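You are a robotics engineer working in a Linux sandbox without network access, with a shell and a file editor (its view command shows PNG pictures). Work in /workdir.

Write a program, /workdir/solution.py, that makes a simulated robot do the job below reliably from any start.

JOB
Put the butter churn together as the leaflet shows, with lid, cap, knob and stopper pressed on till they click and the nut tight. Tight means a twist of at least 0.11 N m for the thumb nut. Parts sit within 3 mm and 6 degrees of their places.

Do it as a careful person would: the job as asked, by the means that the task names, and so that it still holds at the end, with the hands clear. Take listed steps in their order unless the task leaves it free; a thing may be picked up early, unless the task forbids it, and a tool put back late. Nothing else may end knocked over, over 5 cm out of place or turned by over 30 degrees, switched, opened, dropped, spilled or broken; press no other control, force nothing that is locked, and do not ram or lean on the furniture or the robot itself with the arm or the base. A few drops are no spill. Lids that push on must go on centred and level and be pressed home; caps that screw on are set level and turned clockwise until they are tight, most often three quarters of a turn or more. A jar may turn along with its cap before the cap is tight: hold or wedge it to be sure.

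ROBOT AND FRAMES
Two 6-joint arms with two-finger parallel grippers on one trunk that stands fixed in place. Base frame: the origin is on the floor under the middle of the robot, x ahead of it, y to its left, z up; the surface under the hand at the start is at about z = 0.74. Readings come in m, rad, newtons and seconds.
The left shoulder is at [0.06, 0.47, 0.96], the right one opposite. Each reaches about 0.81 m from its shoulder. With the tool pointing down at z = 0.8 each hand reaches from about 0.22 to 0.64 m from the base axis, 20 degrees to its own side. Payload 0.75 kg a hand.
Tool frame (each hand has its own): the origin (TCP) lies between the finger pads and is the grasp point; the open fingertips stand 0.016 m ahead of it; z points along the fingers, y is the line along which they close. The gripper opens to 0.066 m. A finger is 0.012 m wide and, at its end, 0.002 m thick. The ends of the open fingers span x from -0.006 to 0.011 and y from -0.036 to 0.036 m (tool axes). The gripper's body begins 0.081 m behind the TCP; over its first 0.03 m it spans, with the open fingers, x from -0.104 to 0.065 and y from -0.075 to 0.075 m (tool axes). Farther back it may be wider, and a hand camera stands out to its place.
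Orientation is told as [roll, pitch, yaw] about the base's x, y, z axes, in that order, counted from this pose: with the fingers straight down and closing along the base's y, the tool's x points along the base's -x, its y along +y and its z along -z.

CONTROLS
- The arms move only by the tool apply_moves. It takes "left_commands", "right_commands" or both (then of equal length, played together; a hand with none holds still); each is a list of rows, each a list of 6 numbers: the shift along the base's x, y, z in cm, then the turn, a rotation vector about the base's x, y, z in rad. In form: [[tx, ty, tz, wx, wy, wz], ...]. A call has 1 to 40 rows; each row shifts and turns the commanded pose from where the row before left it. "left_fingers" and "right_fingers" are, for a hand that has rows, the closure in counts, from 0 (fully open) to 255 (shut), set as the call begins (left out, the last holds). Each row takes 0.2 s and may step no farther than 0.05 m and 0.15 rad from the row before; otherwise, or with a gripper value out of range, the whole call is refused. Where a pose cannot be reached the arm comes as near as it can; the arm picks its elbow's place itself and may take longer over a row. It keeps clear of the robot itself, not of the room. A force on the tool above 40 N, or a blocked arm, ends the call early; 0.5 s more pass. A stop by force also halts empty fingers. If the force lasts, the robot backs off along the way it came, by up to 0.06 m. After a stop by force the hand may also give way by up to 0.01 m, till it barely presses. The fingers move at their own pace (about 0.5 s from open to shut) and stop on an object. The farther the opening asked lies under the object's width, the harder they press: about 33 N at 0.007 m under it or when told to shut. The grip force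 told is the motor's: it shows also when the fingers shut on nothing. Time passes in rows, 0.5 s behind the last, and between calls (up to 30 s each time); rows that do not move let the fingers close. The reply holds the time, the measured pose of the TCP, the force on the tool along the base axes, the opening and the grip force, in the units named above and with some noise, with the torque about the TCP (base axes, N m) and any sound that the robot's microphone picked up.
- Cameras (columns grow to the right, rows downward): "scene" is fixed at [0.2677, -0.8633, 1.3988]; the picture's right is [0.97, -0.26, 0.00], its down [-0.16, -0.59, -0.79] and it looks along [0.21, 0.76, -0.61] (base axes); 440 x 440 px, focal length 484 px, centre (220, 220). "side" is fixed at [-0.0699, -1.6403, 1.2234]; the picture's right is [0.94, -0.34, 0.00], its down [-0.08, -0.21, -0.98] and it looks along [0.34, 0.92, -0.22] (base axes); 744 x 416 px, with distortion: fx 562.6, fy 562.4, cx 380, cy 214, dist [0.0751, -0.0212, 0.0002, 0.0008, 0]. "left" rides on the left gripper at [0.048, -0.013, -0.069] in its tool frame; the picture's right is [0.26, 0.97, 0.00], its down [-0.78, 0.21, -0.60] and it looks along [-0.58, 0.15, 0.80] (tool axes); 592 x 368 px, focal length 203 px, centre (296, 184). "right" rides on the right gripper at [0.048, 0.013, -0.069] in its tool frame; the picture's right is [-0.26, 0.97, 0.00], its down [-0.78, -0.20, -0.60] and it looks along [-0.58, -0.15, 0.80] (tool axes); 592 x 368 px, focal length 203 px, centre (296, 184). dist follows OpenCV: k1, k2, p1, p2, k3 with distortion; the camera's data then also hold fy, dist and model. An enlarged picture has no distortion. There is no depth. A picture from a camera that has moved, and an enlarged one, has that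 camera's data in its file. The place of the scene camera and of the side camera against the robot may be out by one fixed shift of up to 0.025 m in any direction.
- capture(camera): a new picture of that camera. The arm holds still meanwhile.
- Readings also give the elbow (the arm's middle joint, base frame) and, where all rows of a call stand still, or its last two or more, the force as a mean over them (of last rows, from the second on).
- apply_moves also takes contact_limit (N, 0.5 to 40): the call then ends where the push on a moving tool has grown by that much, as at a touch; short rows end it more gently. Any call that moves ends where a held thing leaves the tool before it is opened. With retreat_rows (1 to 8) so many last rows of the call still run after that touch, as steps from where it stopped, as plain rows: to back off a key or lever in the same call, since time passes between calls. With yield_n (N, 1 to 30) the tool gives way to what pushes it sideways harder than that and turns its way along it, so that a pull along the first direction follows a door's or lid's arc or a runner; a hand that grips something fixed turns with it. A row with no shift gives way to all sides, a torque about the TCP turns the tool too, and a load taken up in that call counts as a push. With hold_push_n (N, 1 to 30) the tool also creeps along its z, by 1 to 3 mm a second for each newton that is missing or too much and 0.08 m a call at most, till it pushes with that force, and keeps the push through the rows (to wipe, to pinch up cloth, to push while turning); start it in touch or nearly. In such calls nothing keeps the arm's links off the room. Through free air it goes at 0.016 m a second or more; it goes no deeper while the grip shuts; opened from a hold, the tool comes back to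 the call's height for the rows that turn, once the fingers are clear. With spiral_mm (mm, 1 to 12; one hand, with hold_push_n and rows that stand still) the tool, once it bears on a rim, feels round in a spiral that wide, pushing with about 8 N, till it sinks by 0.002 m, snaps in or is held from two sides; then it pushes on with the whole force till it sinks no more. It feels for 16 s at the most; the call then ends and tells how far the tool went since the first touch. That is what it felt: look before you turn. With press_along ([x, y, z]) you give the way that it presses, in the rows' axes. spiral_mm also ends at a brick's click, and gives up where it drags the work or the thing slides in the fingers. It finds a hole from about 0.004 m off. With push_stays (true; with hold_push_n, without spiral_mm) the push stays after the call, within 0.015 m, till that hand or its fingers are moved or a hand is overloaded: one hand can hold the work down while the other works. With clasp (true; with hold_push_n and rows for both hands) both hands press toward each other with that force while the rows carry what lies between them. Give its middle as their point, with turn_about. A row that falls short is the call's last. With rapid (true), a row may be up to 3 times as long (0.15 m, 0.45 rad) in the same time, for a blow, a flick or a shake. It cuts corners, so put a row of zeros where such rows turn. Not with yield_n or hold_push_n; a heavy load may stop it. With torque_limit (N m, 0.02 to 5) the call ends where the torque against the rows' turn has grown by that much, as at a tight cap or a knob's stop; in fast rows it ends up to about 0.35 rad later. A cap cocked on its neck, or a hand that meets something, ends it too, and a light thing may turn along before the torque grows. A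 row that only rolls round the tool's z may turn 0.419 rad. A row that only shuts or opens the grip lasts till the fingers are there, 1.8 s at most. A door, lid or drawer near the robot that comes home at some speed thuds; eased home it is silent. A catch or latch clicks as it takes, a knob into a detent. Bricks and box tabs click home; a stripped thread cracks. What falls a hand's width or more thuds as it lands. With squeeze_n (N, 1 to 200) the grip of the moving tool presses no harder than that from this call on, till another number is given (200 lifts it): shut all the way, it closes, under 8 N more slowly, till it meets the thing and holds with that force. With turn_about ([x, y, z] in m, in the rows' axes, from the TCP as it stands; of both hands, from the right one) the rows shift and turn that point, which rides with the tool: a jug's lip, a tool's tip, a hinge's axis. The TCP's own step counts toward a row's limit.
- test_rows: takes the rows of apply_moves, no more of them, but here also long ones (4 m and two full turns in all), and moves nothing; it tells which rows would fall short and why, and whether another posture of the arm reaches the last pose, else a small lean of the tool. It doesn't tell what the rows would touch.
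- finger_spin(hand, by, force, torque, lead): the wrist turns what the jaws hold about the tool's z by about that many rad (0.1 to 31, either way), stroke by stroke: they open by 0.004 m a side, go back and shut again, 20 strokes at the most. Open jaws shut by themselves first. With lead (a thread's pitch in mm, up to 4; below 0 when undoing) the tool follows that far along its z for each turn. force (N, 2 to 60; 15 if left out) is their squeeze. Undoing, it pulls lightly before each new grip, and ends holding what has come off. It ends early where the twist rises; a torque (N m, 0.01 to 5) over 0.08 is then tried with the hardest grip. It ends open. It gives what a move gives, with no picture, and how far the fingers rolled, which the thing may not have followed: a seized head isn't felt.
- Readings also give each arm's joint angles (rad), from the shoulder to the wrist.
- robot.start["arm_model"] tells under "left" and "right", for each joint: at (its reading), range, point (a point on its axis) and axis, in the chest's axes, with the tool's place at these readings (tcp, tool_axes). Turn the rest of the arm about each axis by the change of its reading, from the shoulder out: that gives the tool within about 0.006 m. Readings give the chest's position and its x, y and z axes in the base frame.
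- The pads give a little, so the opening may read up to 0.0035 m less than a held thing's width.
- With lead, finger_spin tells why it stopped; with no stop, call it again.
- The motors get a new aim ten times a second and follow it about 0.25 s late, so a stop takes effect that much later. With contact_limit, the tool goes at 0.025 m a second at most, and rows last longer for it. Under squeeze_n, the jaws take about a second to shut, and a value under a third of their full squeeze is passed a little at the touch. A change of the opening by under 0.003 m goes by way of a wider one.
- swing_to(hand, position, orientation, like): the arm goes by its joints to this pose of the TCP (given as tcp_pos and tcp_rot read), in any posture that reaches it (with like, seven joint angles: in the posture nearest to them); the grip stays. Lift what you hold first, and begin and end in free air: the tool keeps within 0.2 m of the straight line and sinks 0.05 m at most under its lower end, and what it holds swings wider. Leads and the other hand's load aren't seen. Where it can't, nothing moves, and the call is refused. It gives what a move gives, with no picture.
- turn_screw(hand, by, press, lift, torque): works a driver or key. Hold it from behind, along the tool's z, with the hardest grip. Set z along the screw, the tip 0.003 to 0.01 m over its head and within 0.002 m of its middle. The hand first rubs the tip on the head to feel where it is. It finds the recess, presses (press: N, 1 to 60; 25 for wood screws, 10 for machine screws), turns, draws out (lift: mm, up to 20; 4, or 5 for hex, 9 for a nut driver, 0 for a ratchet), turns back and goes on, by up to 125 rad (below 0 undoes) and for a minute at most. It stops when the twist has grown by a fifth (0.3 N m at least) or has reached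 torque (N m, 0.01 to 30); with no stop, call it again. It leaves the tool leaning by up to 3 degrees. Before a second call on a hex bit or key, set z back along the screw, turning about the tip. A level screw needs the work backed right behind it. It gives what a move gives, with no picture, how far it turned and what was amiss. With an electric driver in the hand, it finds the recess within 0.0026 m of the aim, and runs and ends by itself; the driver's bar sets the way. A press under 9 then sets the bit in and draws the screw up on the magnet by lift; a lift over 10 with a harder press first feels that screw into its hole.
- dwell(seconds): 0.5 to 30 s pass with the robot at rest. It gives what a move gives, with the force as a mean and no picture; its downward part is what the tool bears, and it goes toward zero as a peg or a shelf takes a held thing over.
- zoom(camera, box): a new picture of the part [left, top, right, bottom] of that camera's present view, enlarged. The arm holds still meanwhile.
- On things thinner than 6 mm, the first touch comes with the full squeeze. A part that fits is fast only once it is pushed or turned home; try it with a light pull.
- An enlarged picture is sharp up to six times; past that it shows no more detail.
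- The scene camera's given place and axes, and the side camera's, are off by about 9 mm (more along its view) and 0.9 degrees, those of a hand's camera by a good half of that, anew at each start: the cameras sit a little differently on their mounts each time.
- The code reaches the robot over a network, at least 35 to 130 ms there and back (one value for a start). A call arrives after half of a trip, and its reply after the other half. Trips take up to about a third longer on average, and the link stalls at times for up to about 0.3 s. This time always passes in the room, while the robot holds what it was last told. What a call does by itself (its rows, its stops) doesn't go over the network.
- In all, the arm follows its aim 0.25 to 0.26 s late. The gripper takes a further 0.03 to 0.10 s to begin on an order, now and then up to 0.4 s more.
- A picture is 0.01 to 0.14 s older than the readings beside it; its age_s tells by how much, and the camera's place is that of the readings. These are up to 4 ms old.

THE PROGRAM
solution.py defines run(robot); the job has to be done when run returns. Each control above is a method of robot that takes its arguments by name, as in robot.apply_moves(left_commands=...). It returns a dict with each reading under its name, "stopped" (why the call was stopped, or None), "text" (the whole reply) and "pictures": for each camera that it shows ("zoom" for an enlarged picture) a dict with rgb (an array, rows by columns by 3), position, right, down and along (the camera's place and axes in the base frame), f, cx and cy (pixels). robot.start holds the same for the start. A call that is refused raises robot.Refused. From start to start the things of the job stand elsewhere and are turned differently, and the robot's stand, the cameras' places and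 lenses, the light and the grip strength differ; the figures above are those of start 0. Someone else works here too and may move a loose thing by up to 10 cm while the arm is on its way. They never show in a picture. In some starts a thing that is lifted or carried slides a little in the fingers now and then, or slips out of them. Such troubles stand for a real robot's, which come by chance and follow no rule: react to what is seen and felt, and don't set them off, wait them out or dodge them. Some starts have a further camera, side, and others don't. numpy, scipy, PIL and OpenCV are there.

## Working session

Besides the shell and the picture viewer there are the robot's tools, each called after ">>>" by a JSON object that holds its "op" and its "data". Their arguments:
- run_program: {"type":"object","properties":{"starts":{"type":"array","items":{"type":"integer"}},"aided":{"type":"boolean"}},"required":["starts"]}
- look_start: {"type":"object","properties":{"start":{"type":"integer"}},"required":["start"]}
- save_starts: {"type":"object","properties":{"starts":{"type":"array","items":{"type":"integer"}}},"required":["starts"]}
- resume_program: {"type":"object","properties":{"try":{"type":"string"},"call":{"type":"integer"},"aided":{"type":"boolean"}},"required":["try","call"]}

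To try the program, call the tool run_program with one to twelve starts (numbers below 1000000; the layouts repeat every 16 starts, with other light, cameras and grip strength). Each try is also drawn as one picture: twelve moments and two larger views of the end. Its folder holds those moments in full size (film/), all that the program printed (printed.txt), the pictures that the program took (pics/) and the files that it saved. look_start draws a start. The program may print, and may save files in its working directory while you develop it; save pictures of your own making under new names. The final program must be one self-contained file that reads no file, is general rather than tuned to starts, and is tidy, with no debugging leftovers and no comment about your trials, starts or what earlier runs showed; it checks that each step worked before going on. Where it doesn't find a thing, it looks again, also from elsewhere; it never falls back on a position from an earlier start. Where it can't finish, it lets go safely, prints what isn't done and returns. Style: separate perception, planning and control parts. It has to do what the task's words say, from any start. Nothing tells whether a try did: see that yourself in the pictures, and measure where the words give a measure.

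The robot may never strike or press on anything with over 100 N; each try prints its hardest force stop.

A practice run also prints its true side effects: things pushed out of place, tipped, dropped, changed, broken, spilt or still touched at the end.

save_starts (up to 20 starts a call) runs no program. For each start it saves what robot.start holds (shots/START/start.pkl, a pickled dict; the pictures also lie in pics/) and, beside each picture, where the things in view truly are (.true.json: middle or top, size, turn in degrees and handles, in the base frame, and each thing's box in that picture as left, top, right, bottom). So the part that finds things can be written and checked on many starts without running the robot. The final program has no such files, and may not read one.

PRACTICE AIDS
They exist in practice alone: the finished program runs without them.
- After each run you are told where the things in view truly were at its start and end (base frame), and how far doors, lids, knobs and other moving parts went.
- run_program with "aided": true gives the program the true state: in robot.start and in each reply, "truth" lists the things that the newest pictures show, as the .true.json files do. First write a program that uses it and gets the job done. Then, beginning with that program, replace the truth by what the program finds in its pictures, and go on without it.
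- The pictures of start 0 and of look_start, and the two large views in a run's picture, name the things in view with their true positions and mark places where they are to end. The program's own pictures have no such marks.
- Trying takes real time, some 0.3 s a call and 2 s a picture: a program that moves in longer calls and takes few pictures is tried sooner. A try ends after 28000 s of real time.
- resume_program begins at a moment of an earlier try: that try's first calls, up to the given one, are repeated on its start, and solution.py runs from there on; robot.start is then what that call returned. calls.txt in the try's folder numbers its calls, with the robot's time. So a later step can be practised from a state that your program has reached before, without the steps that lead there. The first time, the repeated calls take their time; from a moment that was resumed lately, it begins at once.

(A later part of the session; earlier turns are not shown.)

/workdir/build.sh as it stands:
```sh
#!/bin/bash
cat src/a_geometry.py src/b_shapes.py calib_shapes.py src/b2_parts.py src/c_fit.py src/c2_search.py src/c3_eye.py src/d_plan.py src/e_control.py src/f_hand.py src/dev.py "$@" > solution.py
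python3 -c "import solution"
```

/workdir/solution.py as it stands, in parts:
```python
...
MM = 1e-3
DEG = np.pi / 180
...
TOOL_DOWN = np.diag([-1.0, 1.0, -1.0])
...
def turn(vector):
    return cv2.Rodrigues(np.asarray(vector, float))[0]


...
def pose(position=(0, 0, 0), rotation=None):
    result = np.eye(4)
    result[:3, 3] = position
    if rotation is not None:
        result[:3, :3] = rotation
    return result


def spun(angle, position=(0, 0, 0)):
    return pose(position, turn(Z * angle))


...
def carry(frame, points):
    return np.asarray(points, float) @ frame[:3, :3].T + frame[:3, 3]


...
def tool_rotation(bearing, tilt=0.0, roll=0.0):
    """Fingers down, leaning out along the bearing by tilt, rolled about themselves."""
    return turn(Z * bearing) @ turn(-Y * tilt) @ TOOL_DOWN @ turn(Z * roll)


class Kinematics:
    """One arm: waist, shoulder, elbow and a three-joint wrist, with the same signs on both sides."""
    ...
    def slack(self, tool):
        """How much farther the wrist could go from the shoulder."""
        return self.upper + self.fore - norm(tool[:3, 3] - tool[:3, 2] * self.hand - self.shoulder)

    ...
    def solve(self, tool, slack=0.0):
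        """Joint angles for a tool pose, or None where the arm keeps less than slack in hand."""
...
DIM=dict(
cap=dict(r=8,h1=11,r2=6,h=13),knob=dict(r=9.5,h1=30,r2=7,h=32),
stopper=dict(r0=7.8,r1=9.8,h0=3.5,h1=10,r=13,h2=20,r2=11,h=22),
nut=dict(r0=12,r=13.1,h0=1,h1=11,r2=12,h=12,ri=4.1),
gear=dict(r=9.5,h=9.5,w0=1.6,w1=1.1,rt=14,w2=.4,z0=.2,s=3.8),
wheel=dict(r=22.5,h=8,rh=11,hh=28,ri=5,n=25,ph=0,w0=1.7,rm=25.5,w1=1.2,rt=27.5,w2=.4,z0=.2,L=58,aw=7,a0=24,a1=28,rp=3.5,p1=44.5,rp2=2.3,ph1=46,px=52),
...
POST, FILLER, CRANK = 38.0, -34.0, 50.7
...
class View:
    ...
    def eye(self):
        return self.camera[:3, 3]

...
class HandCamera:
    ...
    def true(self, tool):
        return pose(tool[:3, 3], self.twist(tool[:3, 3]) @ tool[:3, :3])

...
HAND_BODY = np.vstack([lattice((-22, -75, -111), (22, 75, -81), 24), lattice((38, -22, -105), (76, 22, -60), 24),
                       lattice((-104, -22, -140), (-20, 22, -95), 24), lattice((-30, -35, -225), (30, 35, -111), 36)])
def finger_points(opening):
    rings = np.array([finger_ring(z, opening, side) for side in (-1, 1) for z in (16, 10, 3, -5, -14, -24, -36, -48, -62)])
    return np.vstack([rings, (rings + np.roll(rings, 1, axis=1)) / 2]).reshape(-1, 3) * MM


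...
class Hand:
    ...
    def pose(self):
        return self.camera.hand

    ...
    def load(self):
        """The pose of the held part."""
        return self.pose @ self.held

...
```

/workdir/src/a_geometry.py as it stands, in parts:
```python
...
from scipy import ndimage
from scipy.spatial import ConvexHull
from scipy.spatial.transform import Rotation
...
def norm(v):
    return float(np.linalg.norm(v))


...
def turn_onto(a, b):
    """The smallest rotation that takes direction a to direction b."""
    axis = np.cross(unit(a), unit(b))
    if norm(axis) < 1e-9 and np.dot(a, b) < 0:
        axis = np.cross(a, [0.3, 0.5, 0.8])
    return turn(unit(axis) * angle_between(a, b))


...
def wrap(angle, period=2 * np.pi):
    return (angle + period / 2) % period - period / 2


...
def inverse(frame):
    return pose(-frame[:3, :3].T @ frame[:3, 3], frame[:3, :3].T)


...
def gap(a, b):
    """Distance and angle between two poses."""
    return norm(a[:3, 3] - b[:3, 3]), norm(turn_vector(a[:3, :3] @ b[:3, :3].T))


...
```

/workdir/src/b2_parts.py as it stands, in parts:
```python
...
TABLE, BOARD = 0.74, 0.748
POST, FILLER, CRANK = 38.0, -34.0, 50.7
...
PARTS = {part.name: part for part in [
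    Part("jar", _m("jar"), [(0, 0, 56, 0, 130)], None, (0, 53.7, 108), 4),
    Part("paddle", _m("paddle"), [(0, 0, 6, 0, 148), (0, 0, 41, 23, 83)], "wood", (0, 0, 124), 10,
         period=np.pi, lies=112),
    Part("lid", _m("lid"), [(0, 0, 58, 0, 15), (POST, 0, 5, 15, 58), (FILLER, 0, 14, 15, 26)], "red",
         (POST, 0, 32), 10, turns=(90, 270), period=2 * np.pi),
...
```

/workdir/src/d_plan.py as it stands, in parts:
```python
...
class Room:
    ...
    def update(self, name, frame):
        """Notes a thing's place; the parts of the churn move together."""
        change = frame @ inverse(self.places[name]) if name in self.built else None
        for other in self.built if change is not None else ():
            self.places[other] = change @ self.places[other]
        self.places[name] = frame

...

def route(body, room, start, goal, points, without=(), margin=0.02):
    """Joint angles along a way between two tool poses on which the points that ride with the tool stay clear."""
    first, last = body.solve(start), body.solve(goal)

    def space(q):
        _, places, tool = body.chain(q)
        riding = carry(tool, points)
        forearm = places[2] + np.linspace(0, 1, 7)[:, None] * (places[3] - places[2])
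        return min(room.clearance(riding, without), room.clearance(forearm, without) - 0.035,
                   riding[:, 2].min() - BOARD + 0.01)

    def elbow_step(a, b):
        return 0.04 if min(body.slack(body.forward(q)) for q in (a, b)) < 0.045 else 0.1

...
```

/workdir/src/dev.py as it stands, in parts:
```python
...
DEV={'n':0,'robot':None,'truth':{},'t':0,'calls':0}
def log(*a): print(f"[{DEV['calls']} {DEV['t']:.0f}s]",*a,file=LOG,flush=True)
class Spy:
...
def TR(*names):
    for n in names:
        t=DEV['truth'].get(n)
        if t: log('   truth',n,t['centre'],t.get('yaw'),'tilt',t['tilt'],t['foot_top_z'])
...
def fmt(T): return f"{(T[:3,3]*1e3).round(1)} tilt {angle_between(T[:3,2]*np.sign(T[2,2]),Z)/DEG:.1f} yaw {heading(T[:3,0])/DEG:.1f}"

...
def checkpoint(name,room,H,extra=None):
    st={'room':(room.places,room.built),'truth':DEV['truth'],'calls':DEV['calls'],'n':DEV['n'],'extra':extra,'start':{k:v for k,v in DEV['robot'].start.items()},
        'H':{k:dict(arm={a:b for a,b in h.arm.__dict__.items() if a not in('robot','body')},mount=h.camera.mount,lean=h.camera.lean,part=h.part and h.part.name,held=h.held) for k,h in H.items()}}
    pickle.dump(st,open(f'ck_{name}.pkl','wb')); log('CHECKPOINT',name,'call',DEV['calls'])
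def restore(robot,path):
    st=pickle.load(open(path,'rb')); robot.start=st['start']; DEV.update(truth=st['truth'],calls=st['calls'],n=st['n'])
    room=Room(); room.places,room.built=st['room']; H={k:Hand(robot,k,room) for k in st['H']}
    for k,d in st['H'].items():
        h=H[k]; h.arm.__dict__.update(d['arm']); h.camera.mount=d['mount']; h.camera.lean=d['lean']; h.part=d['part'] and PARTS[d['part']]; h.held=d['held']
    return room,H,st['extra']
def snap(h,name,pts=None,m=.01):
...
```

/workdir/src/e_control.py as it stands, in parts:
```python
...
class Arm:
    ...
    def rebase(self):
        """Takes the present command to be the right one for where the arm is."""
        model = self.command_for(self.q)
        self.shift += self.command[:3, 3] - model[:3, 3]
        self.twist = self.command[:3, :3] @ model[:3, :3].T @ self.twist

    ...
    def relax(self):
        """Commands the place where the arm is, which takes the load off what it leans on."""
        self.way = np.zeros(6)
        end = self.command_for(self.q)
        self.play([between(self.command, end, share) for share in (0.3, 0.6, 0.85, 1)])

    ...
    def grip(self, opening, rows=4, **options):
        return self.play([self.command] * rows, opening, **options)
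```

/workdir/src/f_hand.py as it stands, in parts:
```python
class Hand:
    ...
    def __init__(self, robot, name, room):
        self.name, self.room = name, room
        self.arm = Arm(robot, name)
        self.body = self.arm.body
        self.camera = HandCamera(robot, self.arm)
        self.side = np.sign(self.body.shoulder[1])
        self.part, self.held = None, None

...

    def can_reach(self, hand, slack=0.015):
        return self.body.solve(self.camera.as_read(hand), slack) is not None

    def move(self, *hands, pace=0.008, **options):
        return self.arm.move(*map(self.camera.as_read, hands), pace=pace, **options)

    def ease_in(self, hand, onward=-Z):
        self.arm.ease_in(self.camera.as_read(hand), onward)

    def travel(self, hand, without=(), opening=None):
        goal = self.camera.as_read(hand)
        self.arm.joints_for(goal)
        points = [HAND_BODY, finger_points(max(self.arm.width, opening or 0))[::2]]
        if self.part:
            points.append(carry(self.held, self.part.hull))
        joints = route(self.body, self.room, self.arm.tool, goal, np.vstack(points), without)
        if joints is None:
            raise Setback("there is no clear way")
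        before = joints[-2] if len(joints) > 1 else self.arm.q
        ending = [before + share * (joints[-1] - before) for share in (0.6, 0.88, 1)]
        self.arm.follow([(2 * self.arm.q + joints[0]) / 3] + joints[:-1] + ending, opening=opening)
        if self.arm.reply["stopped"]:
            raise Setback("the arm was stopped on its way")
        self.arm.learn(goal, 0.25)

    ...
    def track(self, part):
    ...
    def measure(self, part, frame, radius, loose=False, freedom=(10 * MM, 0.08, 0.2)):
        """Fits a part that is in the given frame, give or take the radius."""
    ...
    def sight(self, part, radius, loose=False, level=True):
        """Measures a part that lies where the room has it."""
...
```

```bash
cd /workdir; cat > tmp/t1.py <<'E'
import sys; sys.path.insert(0,'/workdir')
from solution import *
from scipy.spatial import cKDTree
st=pickle.load(open('shots/0/start.pkl','rb'))
K=Kinematics(st,'left'); print(K.limits, K.upper,K.fore,K.hand)
L=spun(np.pi,(.29,0,.862))
A=[pose(carry(L,(.038,0,.0475+.0195)),TOOL_DOWN@turn(Z*a)) for a in np.arange(0,360,15)*DEG]
pts=np.vstack([HAND_BODY,finger_points(.04)])
tree=cKDTree(np.vstack([carry(a,pts) for a in A]))
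for hd in (-100,-120,-135,-150,-165):
  for t in (45,55,65):
    for roll in (0,np.pi):
      R=tool_rotation(hd*DEG,t*DEG,roll); tip=carry(L,(FILLER*MM,0,.020))
      T=pose(tip-R@[0.003,0,.012],R); q=K.solve(T)
      if R[2,0]>0: print(hd,t,round(roll),q,round(K.slack(T),3),K.solve(T,.02) is not None,'clear',round(tree.query(carry(T,pts))[0].min(),3))
E
python3 tmp/t1.py
```

```text
[[-3.05  3.05]
 [-1.82  1.22]
 [ 0.03  3.11]
 [-3.05  3.05]
 [-1.83  2.2 ]
 [-3.05  3.05]] 0.3058343832861178 0.2999628977056996 0.1997190526714965
-100 45 3 [-0.83  0.46  1.72 -1.04  0.71 -1.49] 0.168 True clear 0.005
-100 55 3 [-0.79  0.48  1.8  -1.39  0.75 -1.13] 0.185 True clear 0.004
-100 65 3 [-0.75  0.53  1.86 -1.67  0.87 -0.85] 0.197 True clear 0.004
-120 45 3 [-0.78  0.59  1.48 -0.91  1.04 -1.36] 0.121 True clear 0.003
-120 55 3 [-0.74  0.63  1.53 -1.13  1.09 -1.16] 0.13 True clear 0.008
-120 65 3 [-0.7   0.68  1.56 -1.32  1.17 -0.99] 0.135 True clear 0.011
-135 45 3 [-0.77  0.72  1.25 -0.82  1.3  -1.27] 0.082 True clear 0.005
-135 55 3 [-0.73  0.77  1.26 -0.99  1.36 -1.16] 0.084 True clear 0.011
-135 65 3 [-0.69  0.83  1.27 -1.15  1.43 -1.06] 0.085 True clear 0.016
-150 45 3 [-0.78  0.87  0.96 -0.75  1.57 -1.2 ] 0.043 True clear 0.006
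-150 55 3 [-0.74  0.94  0.92 -0.9   1.64 -1.16] 0.04 True clear 0.008
-150 65 3 [-0.71  1.02  0.88 -1.05  1.71 -1.13] 0.035 True clear 0.023
-165 45 3 [-0.81  1.11  0.49 -0.71  1.89 -1.18] 0.007 False clear 0.005
-165 55 3 None -0.002 False clear 0.01
-165 65 3 None -0.01 False clear 0.027
```

```bash
cd /workdir; grep CHECKP runs/029_start0/log.txt | sed -n 5p; python3 - <<'E'
s=open('src/d_plan.py').read()
s=s.replace("def route(body, room, start, goal, points, without=(), margin=0.02):","def route(body, room, start, goal, points, partner, without=(), margin=0.02):")
s=s.replace('''points that ride with the tool stay clear."""
    first, last = body.solve(start), body.solve(goal)
''','''points that ride with the tool stay clear
    of the room and of the other arm's points."""
    first, last = body.solve(start), body.solve(goal)
    partner = cKDTree(partner)
''')
s=s.replace('''                   riding[:, 2].min() - BOARD + 0.01)''','''                   riding[:, 2].min() - BOARD + 0.01, partner.query(riding, distance_upper_bound=0.05)[0].min() - 0.01)''')
open('src/d_plan.py','w').write(s)
s=open('src/a_geometry.py').read()
s=s.replace("import ConvexHull","import ConvexHull, cKDTree")
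open('src/a_geometry.py','w').write(s)
s=open('src/f_hand.py').read()
s=s.replace("np.vstack(points), without)","np.vstack(points), self.partner.bulk(), without)")
s=s.replace('''    def can_reach(''','''    def bulk(self):
        return carry(self.pose, np.vstack([HAND_BODY, finger_points(self.arm.width)[::2]]))

    def can_reach(''')
s=s.replace("self.part, self.held = None, None","self.part, self.held, self.partner = None, None, None")
open('src/f_hand.py','w').write(s)
s=open('src/dev.py').read()
s=s.replace("    return room,H,st['extra']","    H['left'].partner,H['right'].partner=H['right'],H['left']\n    return room,H,st['extra']")
open('src/dev.py','w').write(s)
E
cat > job6.py <<'E'

LID=PARTS['lid']; NUT=PARTS['nut']
def rel(room,F): return fmt(inverse(room.places['lid'])@F)
def hold(b,room):
    saved=dict(room.places)
    R=tool_rotation(-140*DEG*b.side,65*DEG,np.pi)
    G=lambda back,up=0: pose(carry(room.places['lid'],(FILLER*MM,0,.0225+up))-R@[.003,0,.012+back],R)
    b.travel(G(.06,.01),opening=.046); b.sight(LID,.025,loose=True); b.sight(LID,.005); b.arm.rebase()
    b.move(G(.03,.005)); b.sight(LID,.006); b.arm.rebase(); b.move(G(0,.003),pace=.005)
    for _ in range(5):
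        b.sight(LID,.005); miss=b.pose[:3,3]-G(0)[:3,3]; log('  miss',miss*1e3,gap(b.pose,G(0))[1]/DEG)
        if norm(miss)<.0018: break
        b.ease_in(G(0))
    b.arm.relax(); b.arm.grip(.034,2); b.arm.grip(0,5); b.sight(LID,.005); log('held',b.arm.width,(b.pose[:3,3]-G(0)[:3,3])*1e3); TR('lid')
    room.places.update(saved)
def run(robot):
    robot=Spy(robot); DEV['full']=True
    room,H,z=restore(robot,'/workdir/runs/029_start0/ck_stroke4.pkl'); h=H['right']; a=h.arm; room.built.append('nut')
    def look():
        nonlocal z
        h.sight(LID,.008); f=h.measure(NUT,room.places['lid']@pose((POST*MM,0,z)),.003); room.places['nut']=f.frame
        z=(inverse(room.places['lid'])@f.frame)[2,3]
        log('  NUT',f'{f.score:.2f}',rel(room,f.frame),'hand',rel(room,h.pose@pose(Z*.016))); TR('nut','lid','wheel')
    a.relax(); look(); hold(H['left'],room); look(); checkpoint('held',room,H,z)
    for k in range(4):
        for _ in range(4):
            goal=pose(carry(room.places['lid'],(POST*MM,0,z+.0195)),turn_onto(h.pose[:3,2],-Z)@h.pose[:3,:3])
            miss=(h.pose[:3,3]-goal[:3,3]); log('  miss',miss*1e3)
            if norm(miss[:2])<.001 and abs(miss[2])<.0012: break
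            h.ease_in(goal); h.track(LID)
        checkpoint(f'stroke{k}',room,H,z)
        a.relax(); a.grip(0,5); log('grip',a.width,a.moment)
        r=a.roll(5.7,step=.14 if z>.049 else .075,sink=.0005,torque_limit=.08); log('  roll',a.q[5].round(3),a.moment,a.width); look()
        if r['stopped']: break
        a.grip(.038,3); a.roll(-2.85-a.q[5]); look()
    checkpoint('stopped',room,H,z)
    for j in range(16):
        r=a.roll(.008 if j<8 else .015); log('  roll',a.q[5].round(3),a.body.solve(a.command)[5].round(3),a.moment,a.width)
        if j%4==3: look()
E
./build.sh job6.py
```

```text
[391 557s] CHECKPOINT stroke4 call 391
```

>>> {"op": "resume_program", "data": {"try": "029_start0", "call": 389, "aided": true}}

```text
start 0: the program ran to its end; ended at 696 s after 94 calls; force stops 0; side effects: churn lid is still touched; churn nut is still touched; picture: runs/031_start0/film.png
truly, at the start (base frame, m): churn jar middle [0.438, -0.024, 0.805], turned 177.0 degrees; churn paddle middle [0.423, 0.212, 0.822], turned 142.0 degrees; small gear middle [0.576, -0.279, 0.753], turned -115.0 degrees; crank wheel middle [0.628, -0.395, 0.771], turned 19.0 degrees; churn lid middle [0.442, 0.406, 0.777], turned -101.0 degrees; shaft cap middle [0.461, -0.371, 0.754], turned 146.0 degrees; thumb nut middle [0.622, -0.189, 0.754], turned 154.0 degrees; crank knob middle [0.658, -0.096, 0.756], turned -125.0 degrees; filler stopper middle [0.559, -0.525, 0.751], turned -61.0 degrees; parts board middle [0.535, 0.319, 0.753], turned -84.0 degrees; parts board middle [0.572, -0.337, 0.744], turned -90.0 degrees
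truly, at the end (base frame, m): churn jar middle [0.288, -0.004, 0.805], turned 140.0 degrees; churn paddle middle [0.288, -0.004, 0.822], turned 126.0 degrees; small gear middle [0.288, -0.003, 0.883], turned 36.0 degrees; crank wheel middle [0.261, 0.005, 0.901], turned 43.0 degrees; churn lid middle [0.288, -0.004, 0.891], turned -178.0 degrees; shaft cap middle [0.288, -0.004, 0.895], turned -179.0 degrees; thumb nut middle [0.25, -0.005, 0.915], turned 112.0 degrees; crank knob middle [0.658, -0.096, 0.756], turned -125.0 degrees; filler stopper middle [0.559, -0.525, 0.751], turned -61.0 degrees; parts board middle [0.535, 0.319, 0.753], turned -84.0 degrees; parts board middle [0.572, -0.337, 0.744], turned -90.0 degrees
```

```bash
cd /workdir; cut -c1-200 runs/031_start0/log.txt | grep -v "track lid\|sight lid"
```

```text
[394 558s]   NUT 0.77 [37.6  0.  50.6] tilt 0.3 yaw 0.0 hand [36.7 -0.8 55.2] tilt 0.5 yaw -130.3
[394 558s]    truth nut [0.25, -0.002, 0.918] -99.0 tilt 0 [0.912, 0.924]
[394 558s]    truth lid [0.288, -0.003, 0.891] 179.0 tilt 0 [0.862, 0.92]
[394 558s]    truth wheel [0.261, 0.007, 0.901] 40.0 tilt 0 [0.878, 0.924]
[401 570s]   miss [ 0.85 -1.01  5.56] 0.4446641961287382
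[403 573s]   miss [ 1.11 -0.59  4.27] 0.5056659233874883
[405 575s]   miss [ 0.38 -0.57  0.03] 0.36183091703101755
[409 580s] held 0.0269 [ 0.36 -0.04  0.29]
[409 580s]    truth lid [0.288, -0.003, 0.891] 179.0 tilt 0 [0.862, 0.92]
[411 580s]   NUT 0.80 [37.6 -0.1 50.7] tilt 0.2 yaw 0.0 hand [35.9 -1.8 57.6] tilt 0.5 yaw -130.4
[411 580s]    truth nut [0.25, -0.002, 0.918] -99.0 tilt 0 [0.912, 0.924]
[411 580s]    truth lid [0.288, -0.003, 0.891] 179.0 tilt 0 [0.862, 0.92]
[411 580s]    truth wheel [0.261, 0.007, 0.901] 40.0 tilt 0 [0.878, 0.924]
[411 580s] CHECKPOINT held call 411
[411 580s]   miss [2.19 1.65 3.34]
[413 583s]   miss [-2.22  1.77  0.07]
[415 585s]   miss [1.41 0.38 0.24]
[417 588s]   miss [-0.01  1.73 -0.93]
[419 590s] CHECKPOINT stroke0 call 419
[421 594s] grip 0.025 [-0.07 -0.08  0.01]
[423 604s]   roll 2.85 [-0.38  0.15  0.08] 0.025
[425 604s]   NUT 0.77 [37.7  0.3 49.6] tilt 0.7 yaw 0.0 hand [37.5 -1.  54.5] tilt 0.4 yaw -97.0
[425 604s]    truth nut [0.25, -0.002, 0.917] -62.0 tilt 0 [0.911, 0.923]
[425 604s]    truth lid [0.288, -0.003, 0.891] 180.0 tilt 0 [0.862, 0.92]
[425 604s]    truth wheel [0.262, 0.007, 0.901] 40.0 tilt 0 [0.878, 0.924]
[430 616s]   NUT 0.79 [37.6 -0.  49.5] tilt 0.3 yaw -0.0 hand [37.1 -3.3 52.8] tilt 0.4 yaw -130.5
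[430 616s]    truth nut [0.25, -0.003, 0.917] -62.0 tilt 0 [0.911, 0.923]
[430 616s]    truth lid [0.288, -0.003, 0.891] 180.0 tilt 0 [0.862, 0.92]
[430 616s]    truth wheel [0.262, 0.007, 0.901] 40.0 tilt 0 [0.878, 0.924]
[430 616s]   miss [ 0.8   3.31 -0.2 ]
[432 618s]   miss [2.55 0.52 0.87]
[434 620s]   miss [-0.64  1.68 -0.56]
[436 623s]   miss [0.75 0.72 0.23]
[438 625s] CHECKPOINT stroke1 call 438
[440 629s] grip 0.025 [ 0.14 -0.18  0.01]
[442 642s]   roll 2.84 [-0.42  0.33  0.04] 0.0252
[444 642s]   NUT 0.77 [37.7 -0.3 48.4] tilt 0.5 yaw 0.0 hand [37.5 -1.3 52.7] tilt 0.6 yaw -97.2
[444 642s]    truth nut [0.25, -0.003, 0.916] -26.0 tilt 0 [0.91, 0.922]
[444 642s]    truth lid [0.288, -0.003, 0.891] -180.0 tilt 0 [0.862, 0.92]
[444 642s]    truth wheel [0.261, 0.007, 0.901] 41.0 tilt 0 [0.878, 0.924]
[449 653s]   NUT 0.79 [37.6  0.  48.2] tilt 0.3 yaw -0.0 hand [37.4 -1.5 50.7] tilt 0.5 yaw -131.2
[449 653s]    truth nut [0.25, -0.003, 0.915] -26.0 tilt 0 [0.909, 0.921]
[449 653s]    truth lid [0.288, -0.003, 0.891] -180.0 tilt 0 [0.862, 0.92]
[449 653s]    truth wheel [0.261, 0.006, 0.901] 41.0 tilt 0 [0.878, 0.924]
[449 653s]   miss [ 0.51  1.64 -1.04]
[451 656s]   miss [1.36 0.24 1.57]
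[453 658s]   miss [1.36 1.7  0.49]
[455 661s]   miss [-0.54  0.62  0.11]
[455 661s] CHECKPOINT stroke2 call 455
[457 664s] grip 0.0251 [ 0.22  0.18 -0.05]
[459 680s]   > apply_moves ['stopped in row 12 (right hand): the torque grew by the amount asked; the commanded pose is now the measured one'] 
[459 680s]   roll 0.948 [ 0.27 -0.21 -0.16] 0.0251
[461 680s]   NUT 0.73 [38.1 -0.1 47.9] tilt 0.7 yaw -0.0 hand [37.6 -0.1 52.6] tilt 2.0 yaw 9.0
[461 680s]    truth nut [0.25, -0.005, 0.915] 120.0 tilt 0 [0.909, 0.921]
[461 680s]    truth lid [0.288, -0.004, 0.891] -178.0 tilt 0 [0.862, 0.92]
[461 680s]    truth wheel [0.261, 0.005, 0.901] 43.0 tilt 0 [0.878, 0.924]
[461 680s] CHECKPOINT stopped call 461
[462 682s]   roll 0.946 0.956 [ 0.09 -0.13 -0.12] 0.0251
[463 682s]   roll 0.946 0.964 [ 0.32  0.08 -0.02] 0.0251
[464 683s]   roll 0.947 0.972 [ 0.02 -0.11  0.1 ] 0.0251
[465 684s]   roll 0.95 0.98 [ 0.28 -0.15  0.2 ] 0.0251
[467 684s]   NUT 0.75 [38.2 -0.1 47.8] tilt 0.5 yaw -0.0 hand [37.7 -0.1 52.4] tilt 2.0 yaw 8.9
[467 684s]    truth nut [0.25, -0.005, 0.915] 120.0 tilt 0 [0.909, 0.921]
[467 684s]    truth lid [0.288, -0.004, 0.891] -178.0 tilt 0 [0.862, 0.92]
[467 684s]    truth wheel [0.261, 0.005, 0.901] 43.0 tilt 0 [0.878, 0.924]
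[468 686s]   roll 0.965 0.988 [0.1  0.1  0.19] 0.0251
[469 686s]   roll 0.97 0.996 [ 0.24 -0.1   0.21] 0.0251
[470 687s]   roll 0.972 1.004 [-0.05 -0.06  0.23] 0.0251
[471 688s]   roll 0.981 1.012 [-0.12 -0.02  0.24] 0.0251
[473 688s]   NUT 0.71 [38.2 -0.2 47.6] tilt 0.5 yaw -0.0 hand [37.7 -0.1 52.4] tilt 2.1 yaw 7.2
[473 688s]    truth nut [0.25, -0.005, 0.915] 118.0 tilt 0 [0.909, 0.921]
[473 688s]    truth lid [0.288, -0.004, 0.891] -178.0 tilt 0 [0.862, 0.92]
[473 688s]    truth wheel [0.261, 0.005, 0.901] 43.0 tilt 0 [0.878, 0.924]
[474 689s]   roll 0.995 1.027 [-0.19 -0.03  0.24] 0.0251
[475 690s]   roll 1.01 1.042 [-0.16  0.06  0.25] 0.0251
[476 691s]   roll 1.03 1.057 [-0.16 -0.02  0.25] 0.0251
[477 692s]   roll 1.038 1.072 [ 0.14 -0.12  0.24] 0.0251
[479 692s]   NUT 0.73 [38.2 -0.  47.5] tilt 0.8 yaw 0.0 hand [37.7  0.1 52.4] tilt 2.0 yaw 3.9
[479 692s]    truth nut [0.25, -0.005, 0.915] 115.0 tilt 0 [0.909, 0.921]
[479 692s]    truth lid [0.288, -0.004, 0.891] -178.0 tilt 0 [0.862, 0.92]
[479 692s]    truth wheel [0.261, 0.005, 0.901] 43.0 tilt 0 [0.878, 0.924]
[480 693s]   roll 1.062 1.087 [0.11 0.11 0.24] 0.0251
[481 694s]   roll 1.073 1.102 [ 0.2  -0.15  0.23] 0.0251
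[482 695s]   roll 1.09 1.117 [-0.08 -0.06  0.25] 0.0251
[483 696s]   roll 1.102 1.132 [ 0.27 -0.14  0.28] 0.0251
[485 696s]   NUT 0.71 [38.2 -0.  47.6] tilt 0.3 yaw 0.0 hand [37.7  0.1 52.3] tilt 1.9 yaw 0.4
[485 696s]    truth nut [0.25, -0.005, 0.915] 112.0 tilt 0 [0.909, 0.921]
[485 696s]    truth lid [0.288, -0.004, 0.891] -178.0 tilt 0 [0.862, 0.92]
[485 696s]    truth wheel [0.261, 0.005, 0.901] 43.0 tilt 0 [0.878, 0.924]
```

```bash
cd /workdir; python3 - <<'E'
s=open('job6.py').read()
i=s.index("    a.relax(); look(); hold(")
s=s[:i].replace("029_start0/ck_stroke4","031_start0/ck_stopped")+'''    for j in range(30):
        r=a.roll(.05,step=.02); log('  roll',a.q[5].round(3),a.body.solve(a.command)[5].round(3),a.moment,a.width)
        if j%2: robot.capture(camera='right'); log('     rel',wrap(DEV['truth']['nut']['yaw']-DEV['truth']['lid']['yaw'],360),DEV['truth']['lid']['yaw'],DEV['truth']['nut']['centre'])
        if r['stopped'] or r.get('heard'): break
'''
open('job7.py','w').write(s)
E
./build.sh job7.py
```

```text
(no output)
```

>>> {"op": "resume_program", "data": {"try": "031_start0", "call": 461, "aided": true}}

```text
start 0: the program ran to its end; ended at 728 s after 45 calls; force stops 0; side effects: churn lid is still touched; churn nut is still touched; picture: runs/032_start0/film.png
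truly, at the start (base frame, m): churn jar middle [0.438, -0.024, 0.805], turned 177.0 degrees; churn paddle middle [0.423, 0.212, 0.822], turned 142.0 degrees; small gear middle [0.576, -0.279, 0.753], turned -115.0 degrees; crank wheel middle [0.628, -0.395, 0.771], turned 19.0 degrees; churn lid middle [0.442, 0.406, 0.777], turned -101.0 degrees; shaft cap middle [0.461, -0.371, 0.754], turned 146.0 degrees; thumb nut middle [0.622, -0.189, 0.754], turned 154.0 degrees; crank knob middle [0.658, -0.096, 0.756], turned -125.0 degrees; filler stopper middle [0.559, -0.525, 0.751], turned -61.0 degrees; parts board middle [0.535, 0.319, 0.753], turned -84.0 degrees; parts board middle [0.572, -0.337, 0.744], turned -90.0 degrees
truly, at the end (base frame, m): churn jar middle [0.285, -0.008, 0.806], turned 145.0 degrees; churn paddle middle [0.286, -0.009, 0.823], turned 131.0 degrees; small gear middle [0.286, -0.011, 0.884], turned 41.0 degrees; crank wheel middle [0.259, -0.005, 0.903], turned 47.0 degrees; churn lid middle [0.286, -0.011, 0.892], turned -173.0 degrees; shaft cap middle [0.286, -0.012, 0.896], turned -174.0 degrees; thumb nut middle [0.248, -0.016, 0.916], turned 113.0 degrees; crank knob middle [0.658, -0.096, 0.756], turned -125.0 degrees; filler stopper middle [0.559, -0.525, 0.751], turned -61.0 degrees; parts board middle [0.535, 0.319, 0.753], turned -84.0 degrees; parts board middle [0.572, -0.337, 0.744], turned -90.0 degrees
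```

```bash
cd /workdir; cut -c1-200 runs/032_start0/log.txt | grep -v "track lid\|sight lid"
```

```text
[462 689s]   roll 1.028 0.998 [-0.31  0.28  0.26] 0.0252
[463 690s]   roll 1.076 1.048 [ 0.17 -0.12  0.26] 0.0252
[464 690s]      rel -69.0 -178.0 [0.25, -0.005, 0.915]
[465 691s]   roll 1.126 1.098 [ 0.01 -0.09  0.27] 0.0252
[466 692s]   roll 1.172 1.148 [ 0.04 -0.06  0.3 ] 0.0254
[467 692s]      rel -74.0 -178.0 [0.25, -0.005, 0.915]
[468 694s]   roll 1.223 1.198 [ 0.07 -0.07  0.3 ] 0.0255
[469 695s]   roll 1.276 1.248 [0.09 0.08 0.25] 0.0257
[470 695s]      rel -74.0 -178.0 [0.25, -0.005, 0.915]
[471 696s]   roll 1.329 1.298 [ 0.05 -0.12  0.23] 0.0259
[472 697s]   roll 1.381 1.348 [-0.3   0.26  0.24] 0.0262
[473 697s]      rel -74.0 -178.0 [0.25, -0.005, 0.915]
[474 698s]   roll 1.435 1.398 [0.07 0.02 0.21] 0.0262
[475 700s]   roll 1.494 1.448 [-0.11  0.02  0.11] 0.0258
[476 700s]      rel -73.0 -178.0 [0.25, -0.005, 0.915]
[477 701s]   roll 1.541 1.498 [-0.28  0.06  0.08] 0.0254
[478 702s]   roll 1.589 1.548 [-0.21  0.13  0.12] 0.0251
[479 702s]      rel -74.0 -177.0 [0.25, -0.006, 0.915]
[480 704s]   roll 1.64 1.598 [-0.21  0.06  0.12] 0.0248
[481 705s]   roll 1.685 1.648 [-0.12  0.22  0.17] 0.0247
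[482 705s]      rel -74.0 -177.0 [0.25, -0.006, 0.915]
[483 706s]   roll 1.733 1.698 [0.49 0.05 0.19] 0.0248
[484 707s]   roll 1.797 1.748 [0.46 0.04 0.01] 0.0244
[485 707s]      rel -74.0 -177.0 [0.25, -0.007, 0.915]
[486 709s]   roll 1.841 1.798 [ 0.39 -0.18  0.01] 0.0234
[487 710s]   roll 1.896 1.848 [0.16 0.17 0.02] 0.023
[488 710s]      rel -73.0 -177.0 [0.25, -0.008, 0.915]
[489 712s]   roll 1.945 1.898 [0.32 0.09 0.02] 0.022
[490 713s]   roll 1.998 1.948 [0.38 0.1  0.04] 0.0217
[491 713s]      rel -74.0 -176.0 [0.25, -0.009, 0.915]
[492 714s]   roll 2.044 1.998 [0.06 0.17 0.08] 0.0211
[493 715s]   roll 2.091 2.048 [ 0.67 -0.08  0.08] 0.0203
[494 715s]      rel -73.0 -176.0 [0.25, -0.01, 0.916]
[495 717s]   roll 2.153 2.098 [ 0.31  0.11 -0.04] 0.019
[496 719s]   roll 2.202 2.148 [-0.01  0.21  0.03] 0.0177
[497 719s]      rel -74.0 -175.0 [0.25, -0.011, 0.916]
[498 720s]   roll 2.246 2.198 [-0.13  0.3   0.02] 0.0166
[499 722s]   roll 2.296 2.248 [-0.15  0.33  0.02] 0.0161
[500 722s]      rel -73.0 -175.0 [0.25, -0.013, 0.916]
[501 723s]   roll 2.343 2.298 [0.57 0.04 0.02] 0.0152
[502 724s]   roll 2.391 2.348 [0.26 0.15 0.03] 0.0147
[503 724s]      rel -73.0 -175.0 [0.249, -0.013, 0.916]
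[504 726s]   roll 2.452 2.398 [ 0.43 -0.14 -0.02] 0.0108
[505 728s]   roll 2.503 2.448 [ 0.47 -0.1  -0.05] 0.009
[506 728s]      rel -74.0 -173.0 [0.248, -0.016, 0.916]
```

```bash
cd /workdir; ls runs | tr '\n' ' '; ls runs/011_start3; tail -32 runs/011_start3/solution.py; python3 - <<'E'
import pickle
v=pickle.load(open('/workdir/runs/011_start3/views.pkl','rb')); print(type(v),len(v)); 
x=v[0] if isinstance(v,list) else list(v.items())[0]
print([type(a) for a in x] if not isinstance(x,dict) else x.keys())
E
python3 -c "
import json;print(json.load(open('/workdir/shots/7/pics/000_scene.true.json'))['things'][-3:])"
```

```text
002_start0 003_start3 004_start0 005_start1 005_start13 005_start3 005_start7 006_start0 006_start2 007_start0 007_start2 008_start0 009_start0 009_start2 010_start0 011_start0 011_start11 011_start13 011_start6 012_start0 012_start5 012_start9 013_start9 014_start9 015_start9 016_start0 017_start0 017_start5 018_start0 018_start5 019_start0 020_start0 021_start0 022_start0 023_start0 024_start0 025_start0 026_start0 027_start0 028_start0 029_start0 030_start0 031_start0 032_start0 [{'name': 'crank knob', 'centre': [0.435, -0.094, 0.764], 'size': [0.019, 0.019, 0.032], 'yaw': -74.0, 'tilt': 0, 'foot_top_z': [0.748, 0.78], 'box': [188, 297, 198, 312]}, {'name': 'filler stopper', 'centre': [0.572, -0.385, 0.752], 'size': [0.026, 0.026, 0.022], 'yaw': -3.0, 'tilt': 64, 'foot_top_z': [0.731, 0.773], 'box': [336, 346, 350, 360]}, {'name': 'parts board', 'centre': [0.536, -0.225, 0.744], 'size': [0.3, 0.3, 0.008], 'yaw': -78.0, 'tilt': 0, 'foot_top_z': [0.74, 0.748], 'box': [174, 238, 364, 411]}]ls: cannot access 'runs/011_start3': No such file or directory
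tail: cannot open 'runs/011_start3/solution.py' for reading: No such file or directory
Traceback (most recent call last):
  File "<stdin>", line 2, in <module>
FileNotFoundError: [Errno 2] No such file or directory: '/workdir/runs/011_start3/views.pkl'
```

```bash
cd /workdir; tail -22 runs/011_start11/solution.py | cut -c1-220; ls runs/011_start11/pics | head -30 | tr '\n' ' '; python3 - <<'E'
import pickle,cv2,numpy as np
v=pickle.load(open('/workdir/runs/011_start11/views.pkl','rb')); print(type(v),len(v)); 
print(type(v[0]), [type(a) for a in v[0]] if not isinstance(v[0],dict) else v[0].keys())
E
```

```text
        for tilt,roll,d in views:
            if name in('paddle',) and tilt==.6: tilt=.9
            while tilt<1:
                R=tool_rotation(a.body.bearing(c),tilt,roll); T=pose(top-R[:,2]*d,R)
                if a.body.solve(T,.01) is not None: break
                tilt+=.1
            else: continue
            if T[2,3]<.93 and any(norm((T[:3,3]-tr(st,o)['centre'])[:2])<.2 for o in ('jar','paddle') if o!=name): continue
            if first:
                up=a.tool.copy(); up[2,3]=max(up[2,3],.97); U=T.copy(); U[2,3]=max(U[2,3],.97); a.move(up,U,T); first=False
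            else: a.move(T)
            e0=(a.tool[:3,3]-T[:3,3])*1e3
            a.settle(T); log(name,h,round(tilt,2),e0.round(1),((a.tool[:3,3]-T[:3,3])*1e3).round(1),(a.bias*1e3).round(1),a.q.round(2))
            r=robot.capture(camera=h); pic=r['pictures'][h]
            tgt=top if name=='paddle' else c-[0,0,.05] if name=='jar' else c
            size=.04 if name=='paddle' else .1 if name=='jar' else max(t['size'])
            k=float(np.clip(368/(size*1.5*203/norm(tgt-pic['position'])),1.3,6))
            z=zoom_at(robot,h,pic,tgt,k)['pictures']['zoom']
            out.append(dict(name=name,hand=h,w=a.width,tool=a.tool,q=a.q,truth=tr(r,name),pics=[pic,z]))
        if name in('stopper','jar'):
            up=a.tool.copy(); up[2,3]=max(up[2,3],.97); a.move(up); park(a)
    pickle.dump(out,open('views.pkl','wb'))
000_left.json 000_left.png 000_right.json 000_right.png 000_scene.json 000_scene.png 000_side.json 000_side.png 005_left.json 005_left.png 006_zoom.json 006_zoom.png 008_left.json 008_left.png 009_zoom.json 009_zoom.png 011_left.json 011_left.png 012_zoom.json 012_zoom.png 015_left.json 015_left.png 016_zoom.json 016_zoom.png 019_right.json 019_right.png 020_zoom.json 020_zoom.png 022_right.json 022_right.png <class 'list'> 29
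<class 'dict'> dict_keys(['name', 'hand', 'w', 'tool', 'pics'])
```

```bash
cd /workdir; python3 - <<'E'
import solution as s, json, glob
for k,v in s.DIM.items(): print(k,v)
import numpy as np
for i in range(16):
    T={}
    for f in glob.glob(f'shots/{i}/pics/*.true.json'):
        for t in json.load(open(f))['things']:
            if 'board' not in t['name']: T[t['name'].split()[-1]]=t['centre']
    n=list(T); P=np.array([T[k][:2] for k in n]); D=np.linalg.norm(P[:,None]-P,axis=2)+np.eye(len(n)); a,b=np.unravel_index(D.argmin(),D.shape)
    print(i,len(n),'closest',n[a],n[b],D.min().round(3),'far',[(k,T[k][:2]) for k in n if T[k][0]>.67])
E
python3 tools.py tmp/m.png 4 0.7 shots/{1,2,4,6,9,10,12,14}/pics/000_scene.png
```

```text
cap {'r': 8, 'h1': 11, 'r2': 6, 'h': 13}
knob {'r': 9.5, 'h1': 30, 'r2': 7.5, 'h': 32}
stopper {'r0': 8, 'r1': 9.8, 'h0': 4, 'h1': 10, 'r': 13, 'h2': 19.9, 'r2': 11, 'h': 22}
nut {'r0': 12.5, 'r': 13.5, 'h0': 1, 'h1': 11, 'r2': 12.5, 'h': 12, 'ri': 4.35}
gear {'r': 9.33, 'h': 9.5, 'w0': 1.3, 'w1': 1.1, 'rt': 13.8, 'w2': 0.4, 'z0': 0.1, 's': 3.55}
wheel {'r': 23.5, 'h': 9.6, 'rh': 11, 'hh': 30.2, 'ri': 5.35, 'n': 26, 'ph': 0, 'w0': 1.3, 'rm': 26, 'w1': 1.25, 'rt': 28, 'w2': 0.35, 'z0': 0.2, 'L': 58.1, 'aw': 7, 'a0': 25.6, 'a1': 29.6, 'rp': 3.4, 'p1': 45.1, 'rp2': 2.3, 'ph1': 46.1, 'px': 50.7}
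lid {'ru': 48.5, 'h0': 8.2, 'r': 58, 'h': 14.2, 'rb': 11.5, 'hb': 15.2, 'rbi': 5.3, 'rf': 13.9, 'hf': 25.8, 'rfi': 10, 'fx': -34, 'rs': 11, 'hs': 16.2, 'px': 38, 'rp': 5, 'hp': 47.3, 'rt': 4, 'ht1': 55.5, 'rt2': 3, 'ht': 57.6}
jar {'r': 55.5, 'z0': 1, 'h': 130, 'ri': 51.6, 'ro': 54.1, 'zr': 0, 'rr': 42.2, 'rs': 11.1, 'zf': 7.3, 'hs': 23.3, 'rf': 8.3, 'rh': 5.2, 'hf': 20.1}
paddle {'r0': 3.5, 'r': 5, 'h0': 2, 'h1': 129.8, 's': 3.2, 'h2': 139.3, 'rp': 2.6, 'h3': 145.6, 'rp2': 1.7, 'h': 147.8, 'b0': 23.7, 'b1': 50.7, 'b2': 57.9, 'b3': 84.7, 'bi': 6, 'bo': 41, 'bw': 2.75}
jaws {'w': 66, 'a0': 6, 'b0': 3.94, 'i0': -0.1, 'o0': 1.63, 'a1': 13.53, 'b1': 17.53, 'i1': 3.73, 'o1': 18.59}
0 9 closest nut knob 0.1 far []
1 9 closest gear nut 0.064 far []
2 9 closest cap nut 0.081 far [('knob', [0.788, -0.417])]
3 11 closest gear stopper 0.072 far [('wheel', [0.711, -0.268])]
4 9 closest cap knob 0.056 far [('wheel', [0.742, -0.347])]
5 9 closest gear stopper 0.078 far [('stopper', [0.695, -0.327])]
6 9 closest nut knob 0.052 far []
7 9 closest cap knob 0.09 far []
8 9 closest gear cap 0.073 far [('wheel', [0.746, -0.21])]
9 9 closest nut knob 0.082 far [('gear', [0.679, 0.17])]
10 9 closest nut knob 0.06 far [('cap', [0.732, -0.41])]
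11 9 closest gear wheel 0.105 far [('stopper', [0.733, -0.383])]
12 9 closest nut stopper 0.122 far [('nut', [0.682, -0.42])]
13 9 closest jar cap 0.097 far [('stopper', [0.687, -0.209])]
14 9 closest cap knob 0.061 far []
15 9 closest nut stopper 0.082 far []
```

View /workdir/tmp/m.png

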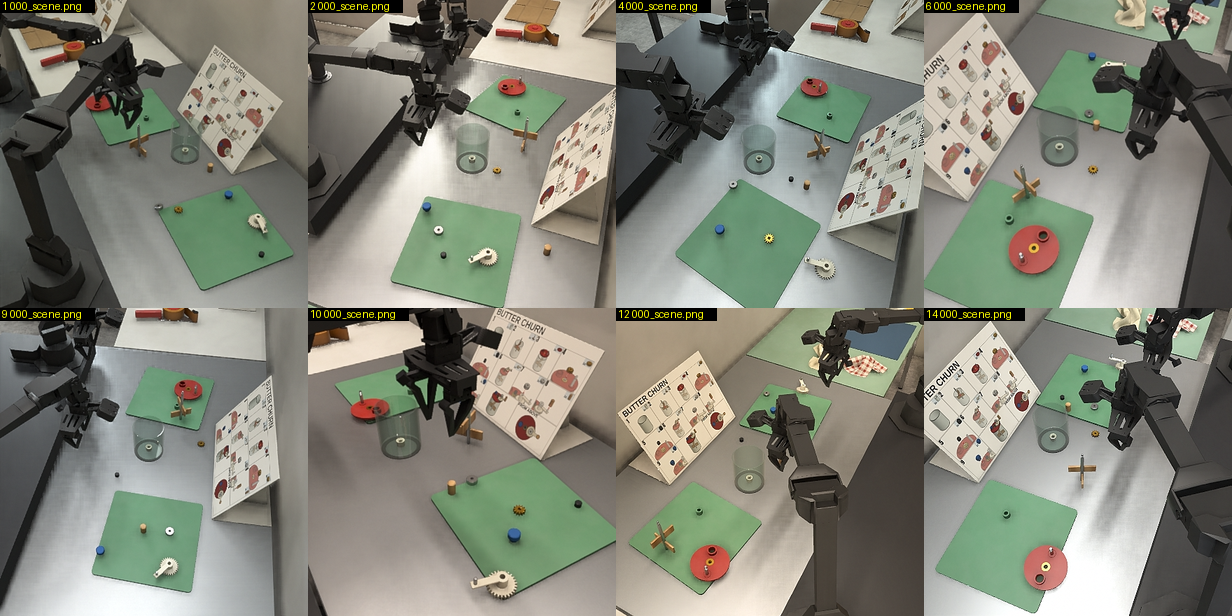

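```bash
cd /workdir; python3 - <<'E'
import json, glob
for i in range(16):
    T={}
    for f in glob.glob(f'shots/{i}/pics/*.true.json'):
        for t in json.load(open(f))['things']:
            T[t['name']]=t
    for k,t in T.items():
        if k.split()[-1] not in 'jar paddle lid gear cap wheel nut knob stopper board'.split(): print(i,t)
E
python3 - <<'E'
s=open('/workdir/src/b_shapes.py').read()
print(s[-200:])
E
```

```text
3 {'name': 'checked cloth', 'centre': [0.387, -0.745, 0.754], 'corners': [[0.347, -0.666, 0.741], [0.277, -0.776, 0.741], [0.503, -0.792, 0.741], [0.473, -0.686, 0.762]], 'top_z': 0.794}
3 {'name': 'muslin', 'centre': [0.575, -0.717, 0.755], 'corners': [[0.501, -0.615, 0.754], [0.538, -0.783, 0.755], [0.654, -0.813, 0.741], [0.609, -0.618, 0.742]], 'top_z': 0.791}
arange(count) + 0.5) / count


def box(x0, x1, half):
    return np.array([(x0, -half), (x1, -half), (x1, half), (x0, half)])


MATERIALS = ["red", "blue", "wood", "brass", "black", "ivory", "steel"]
```

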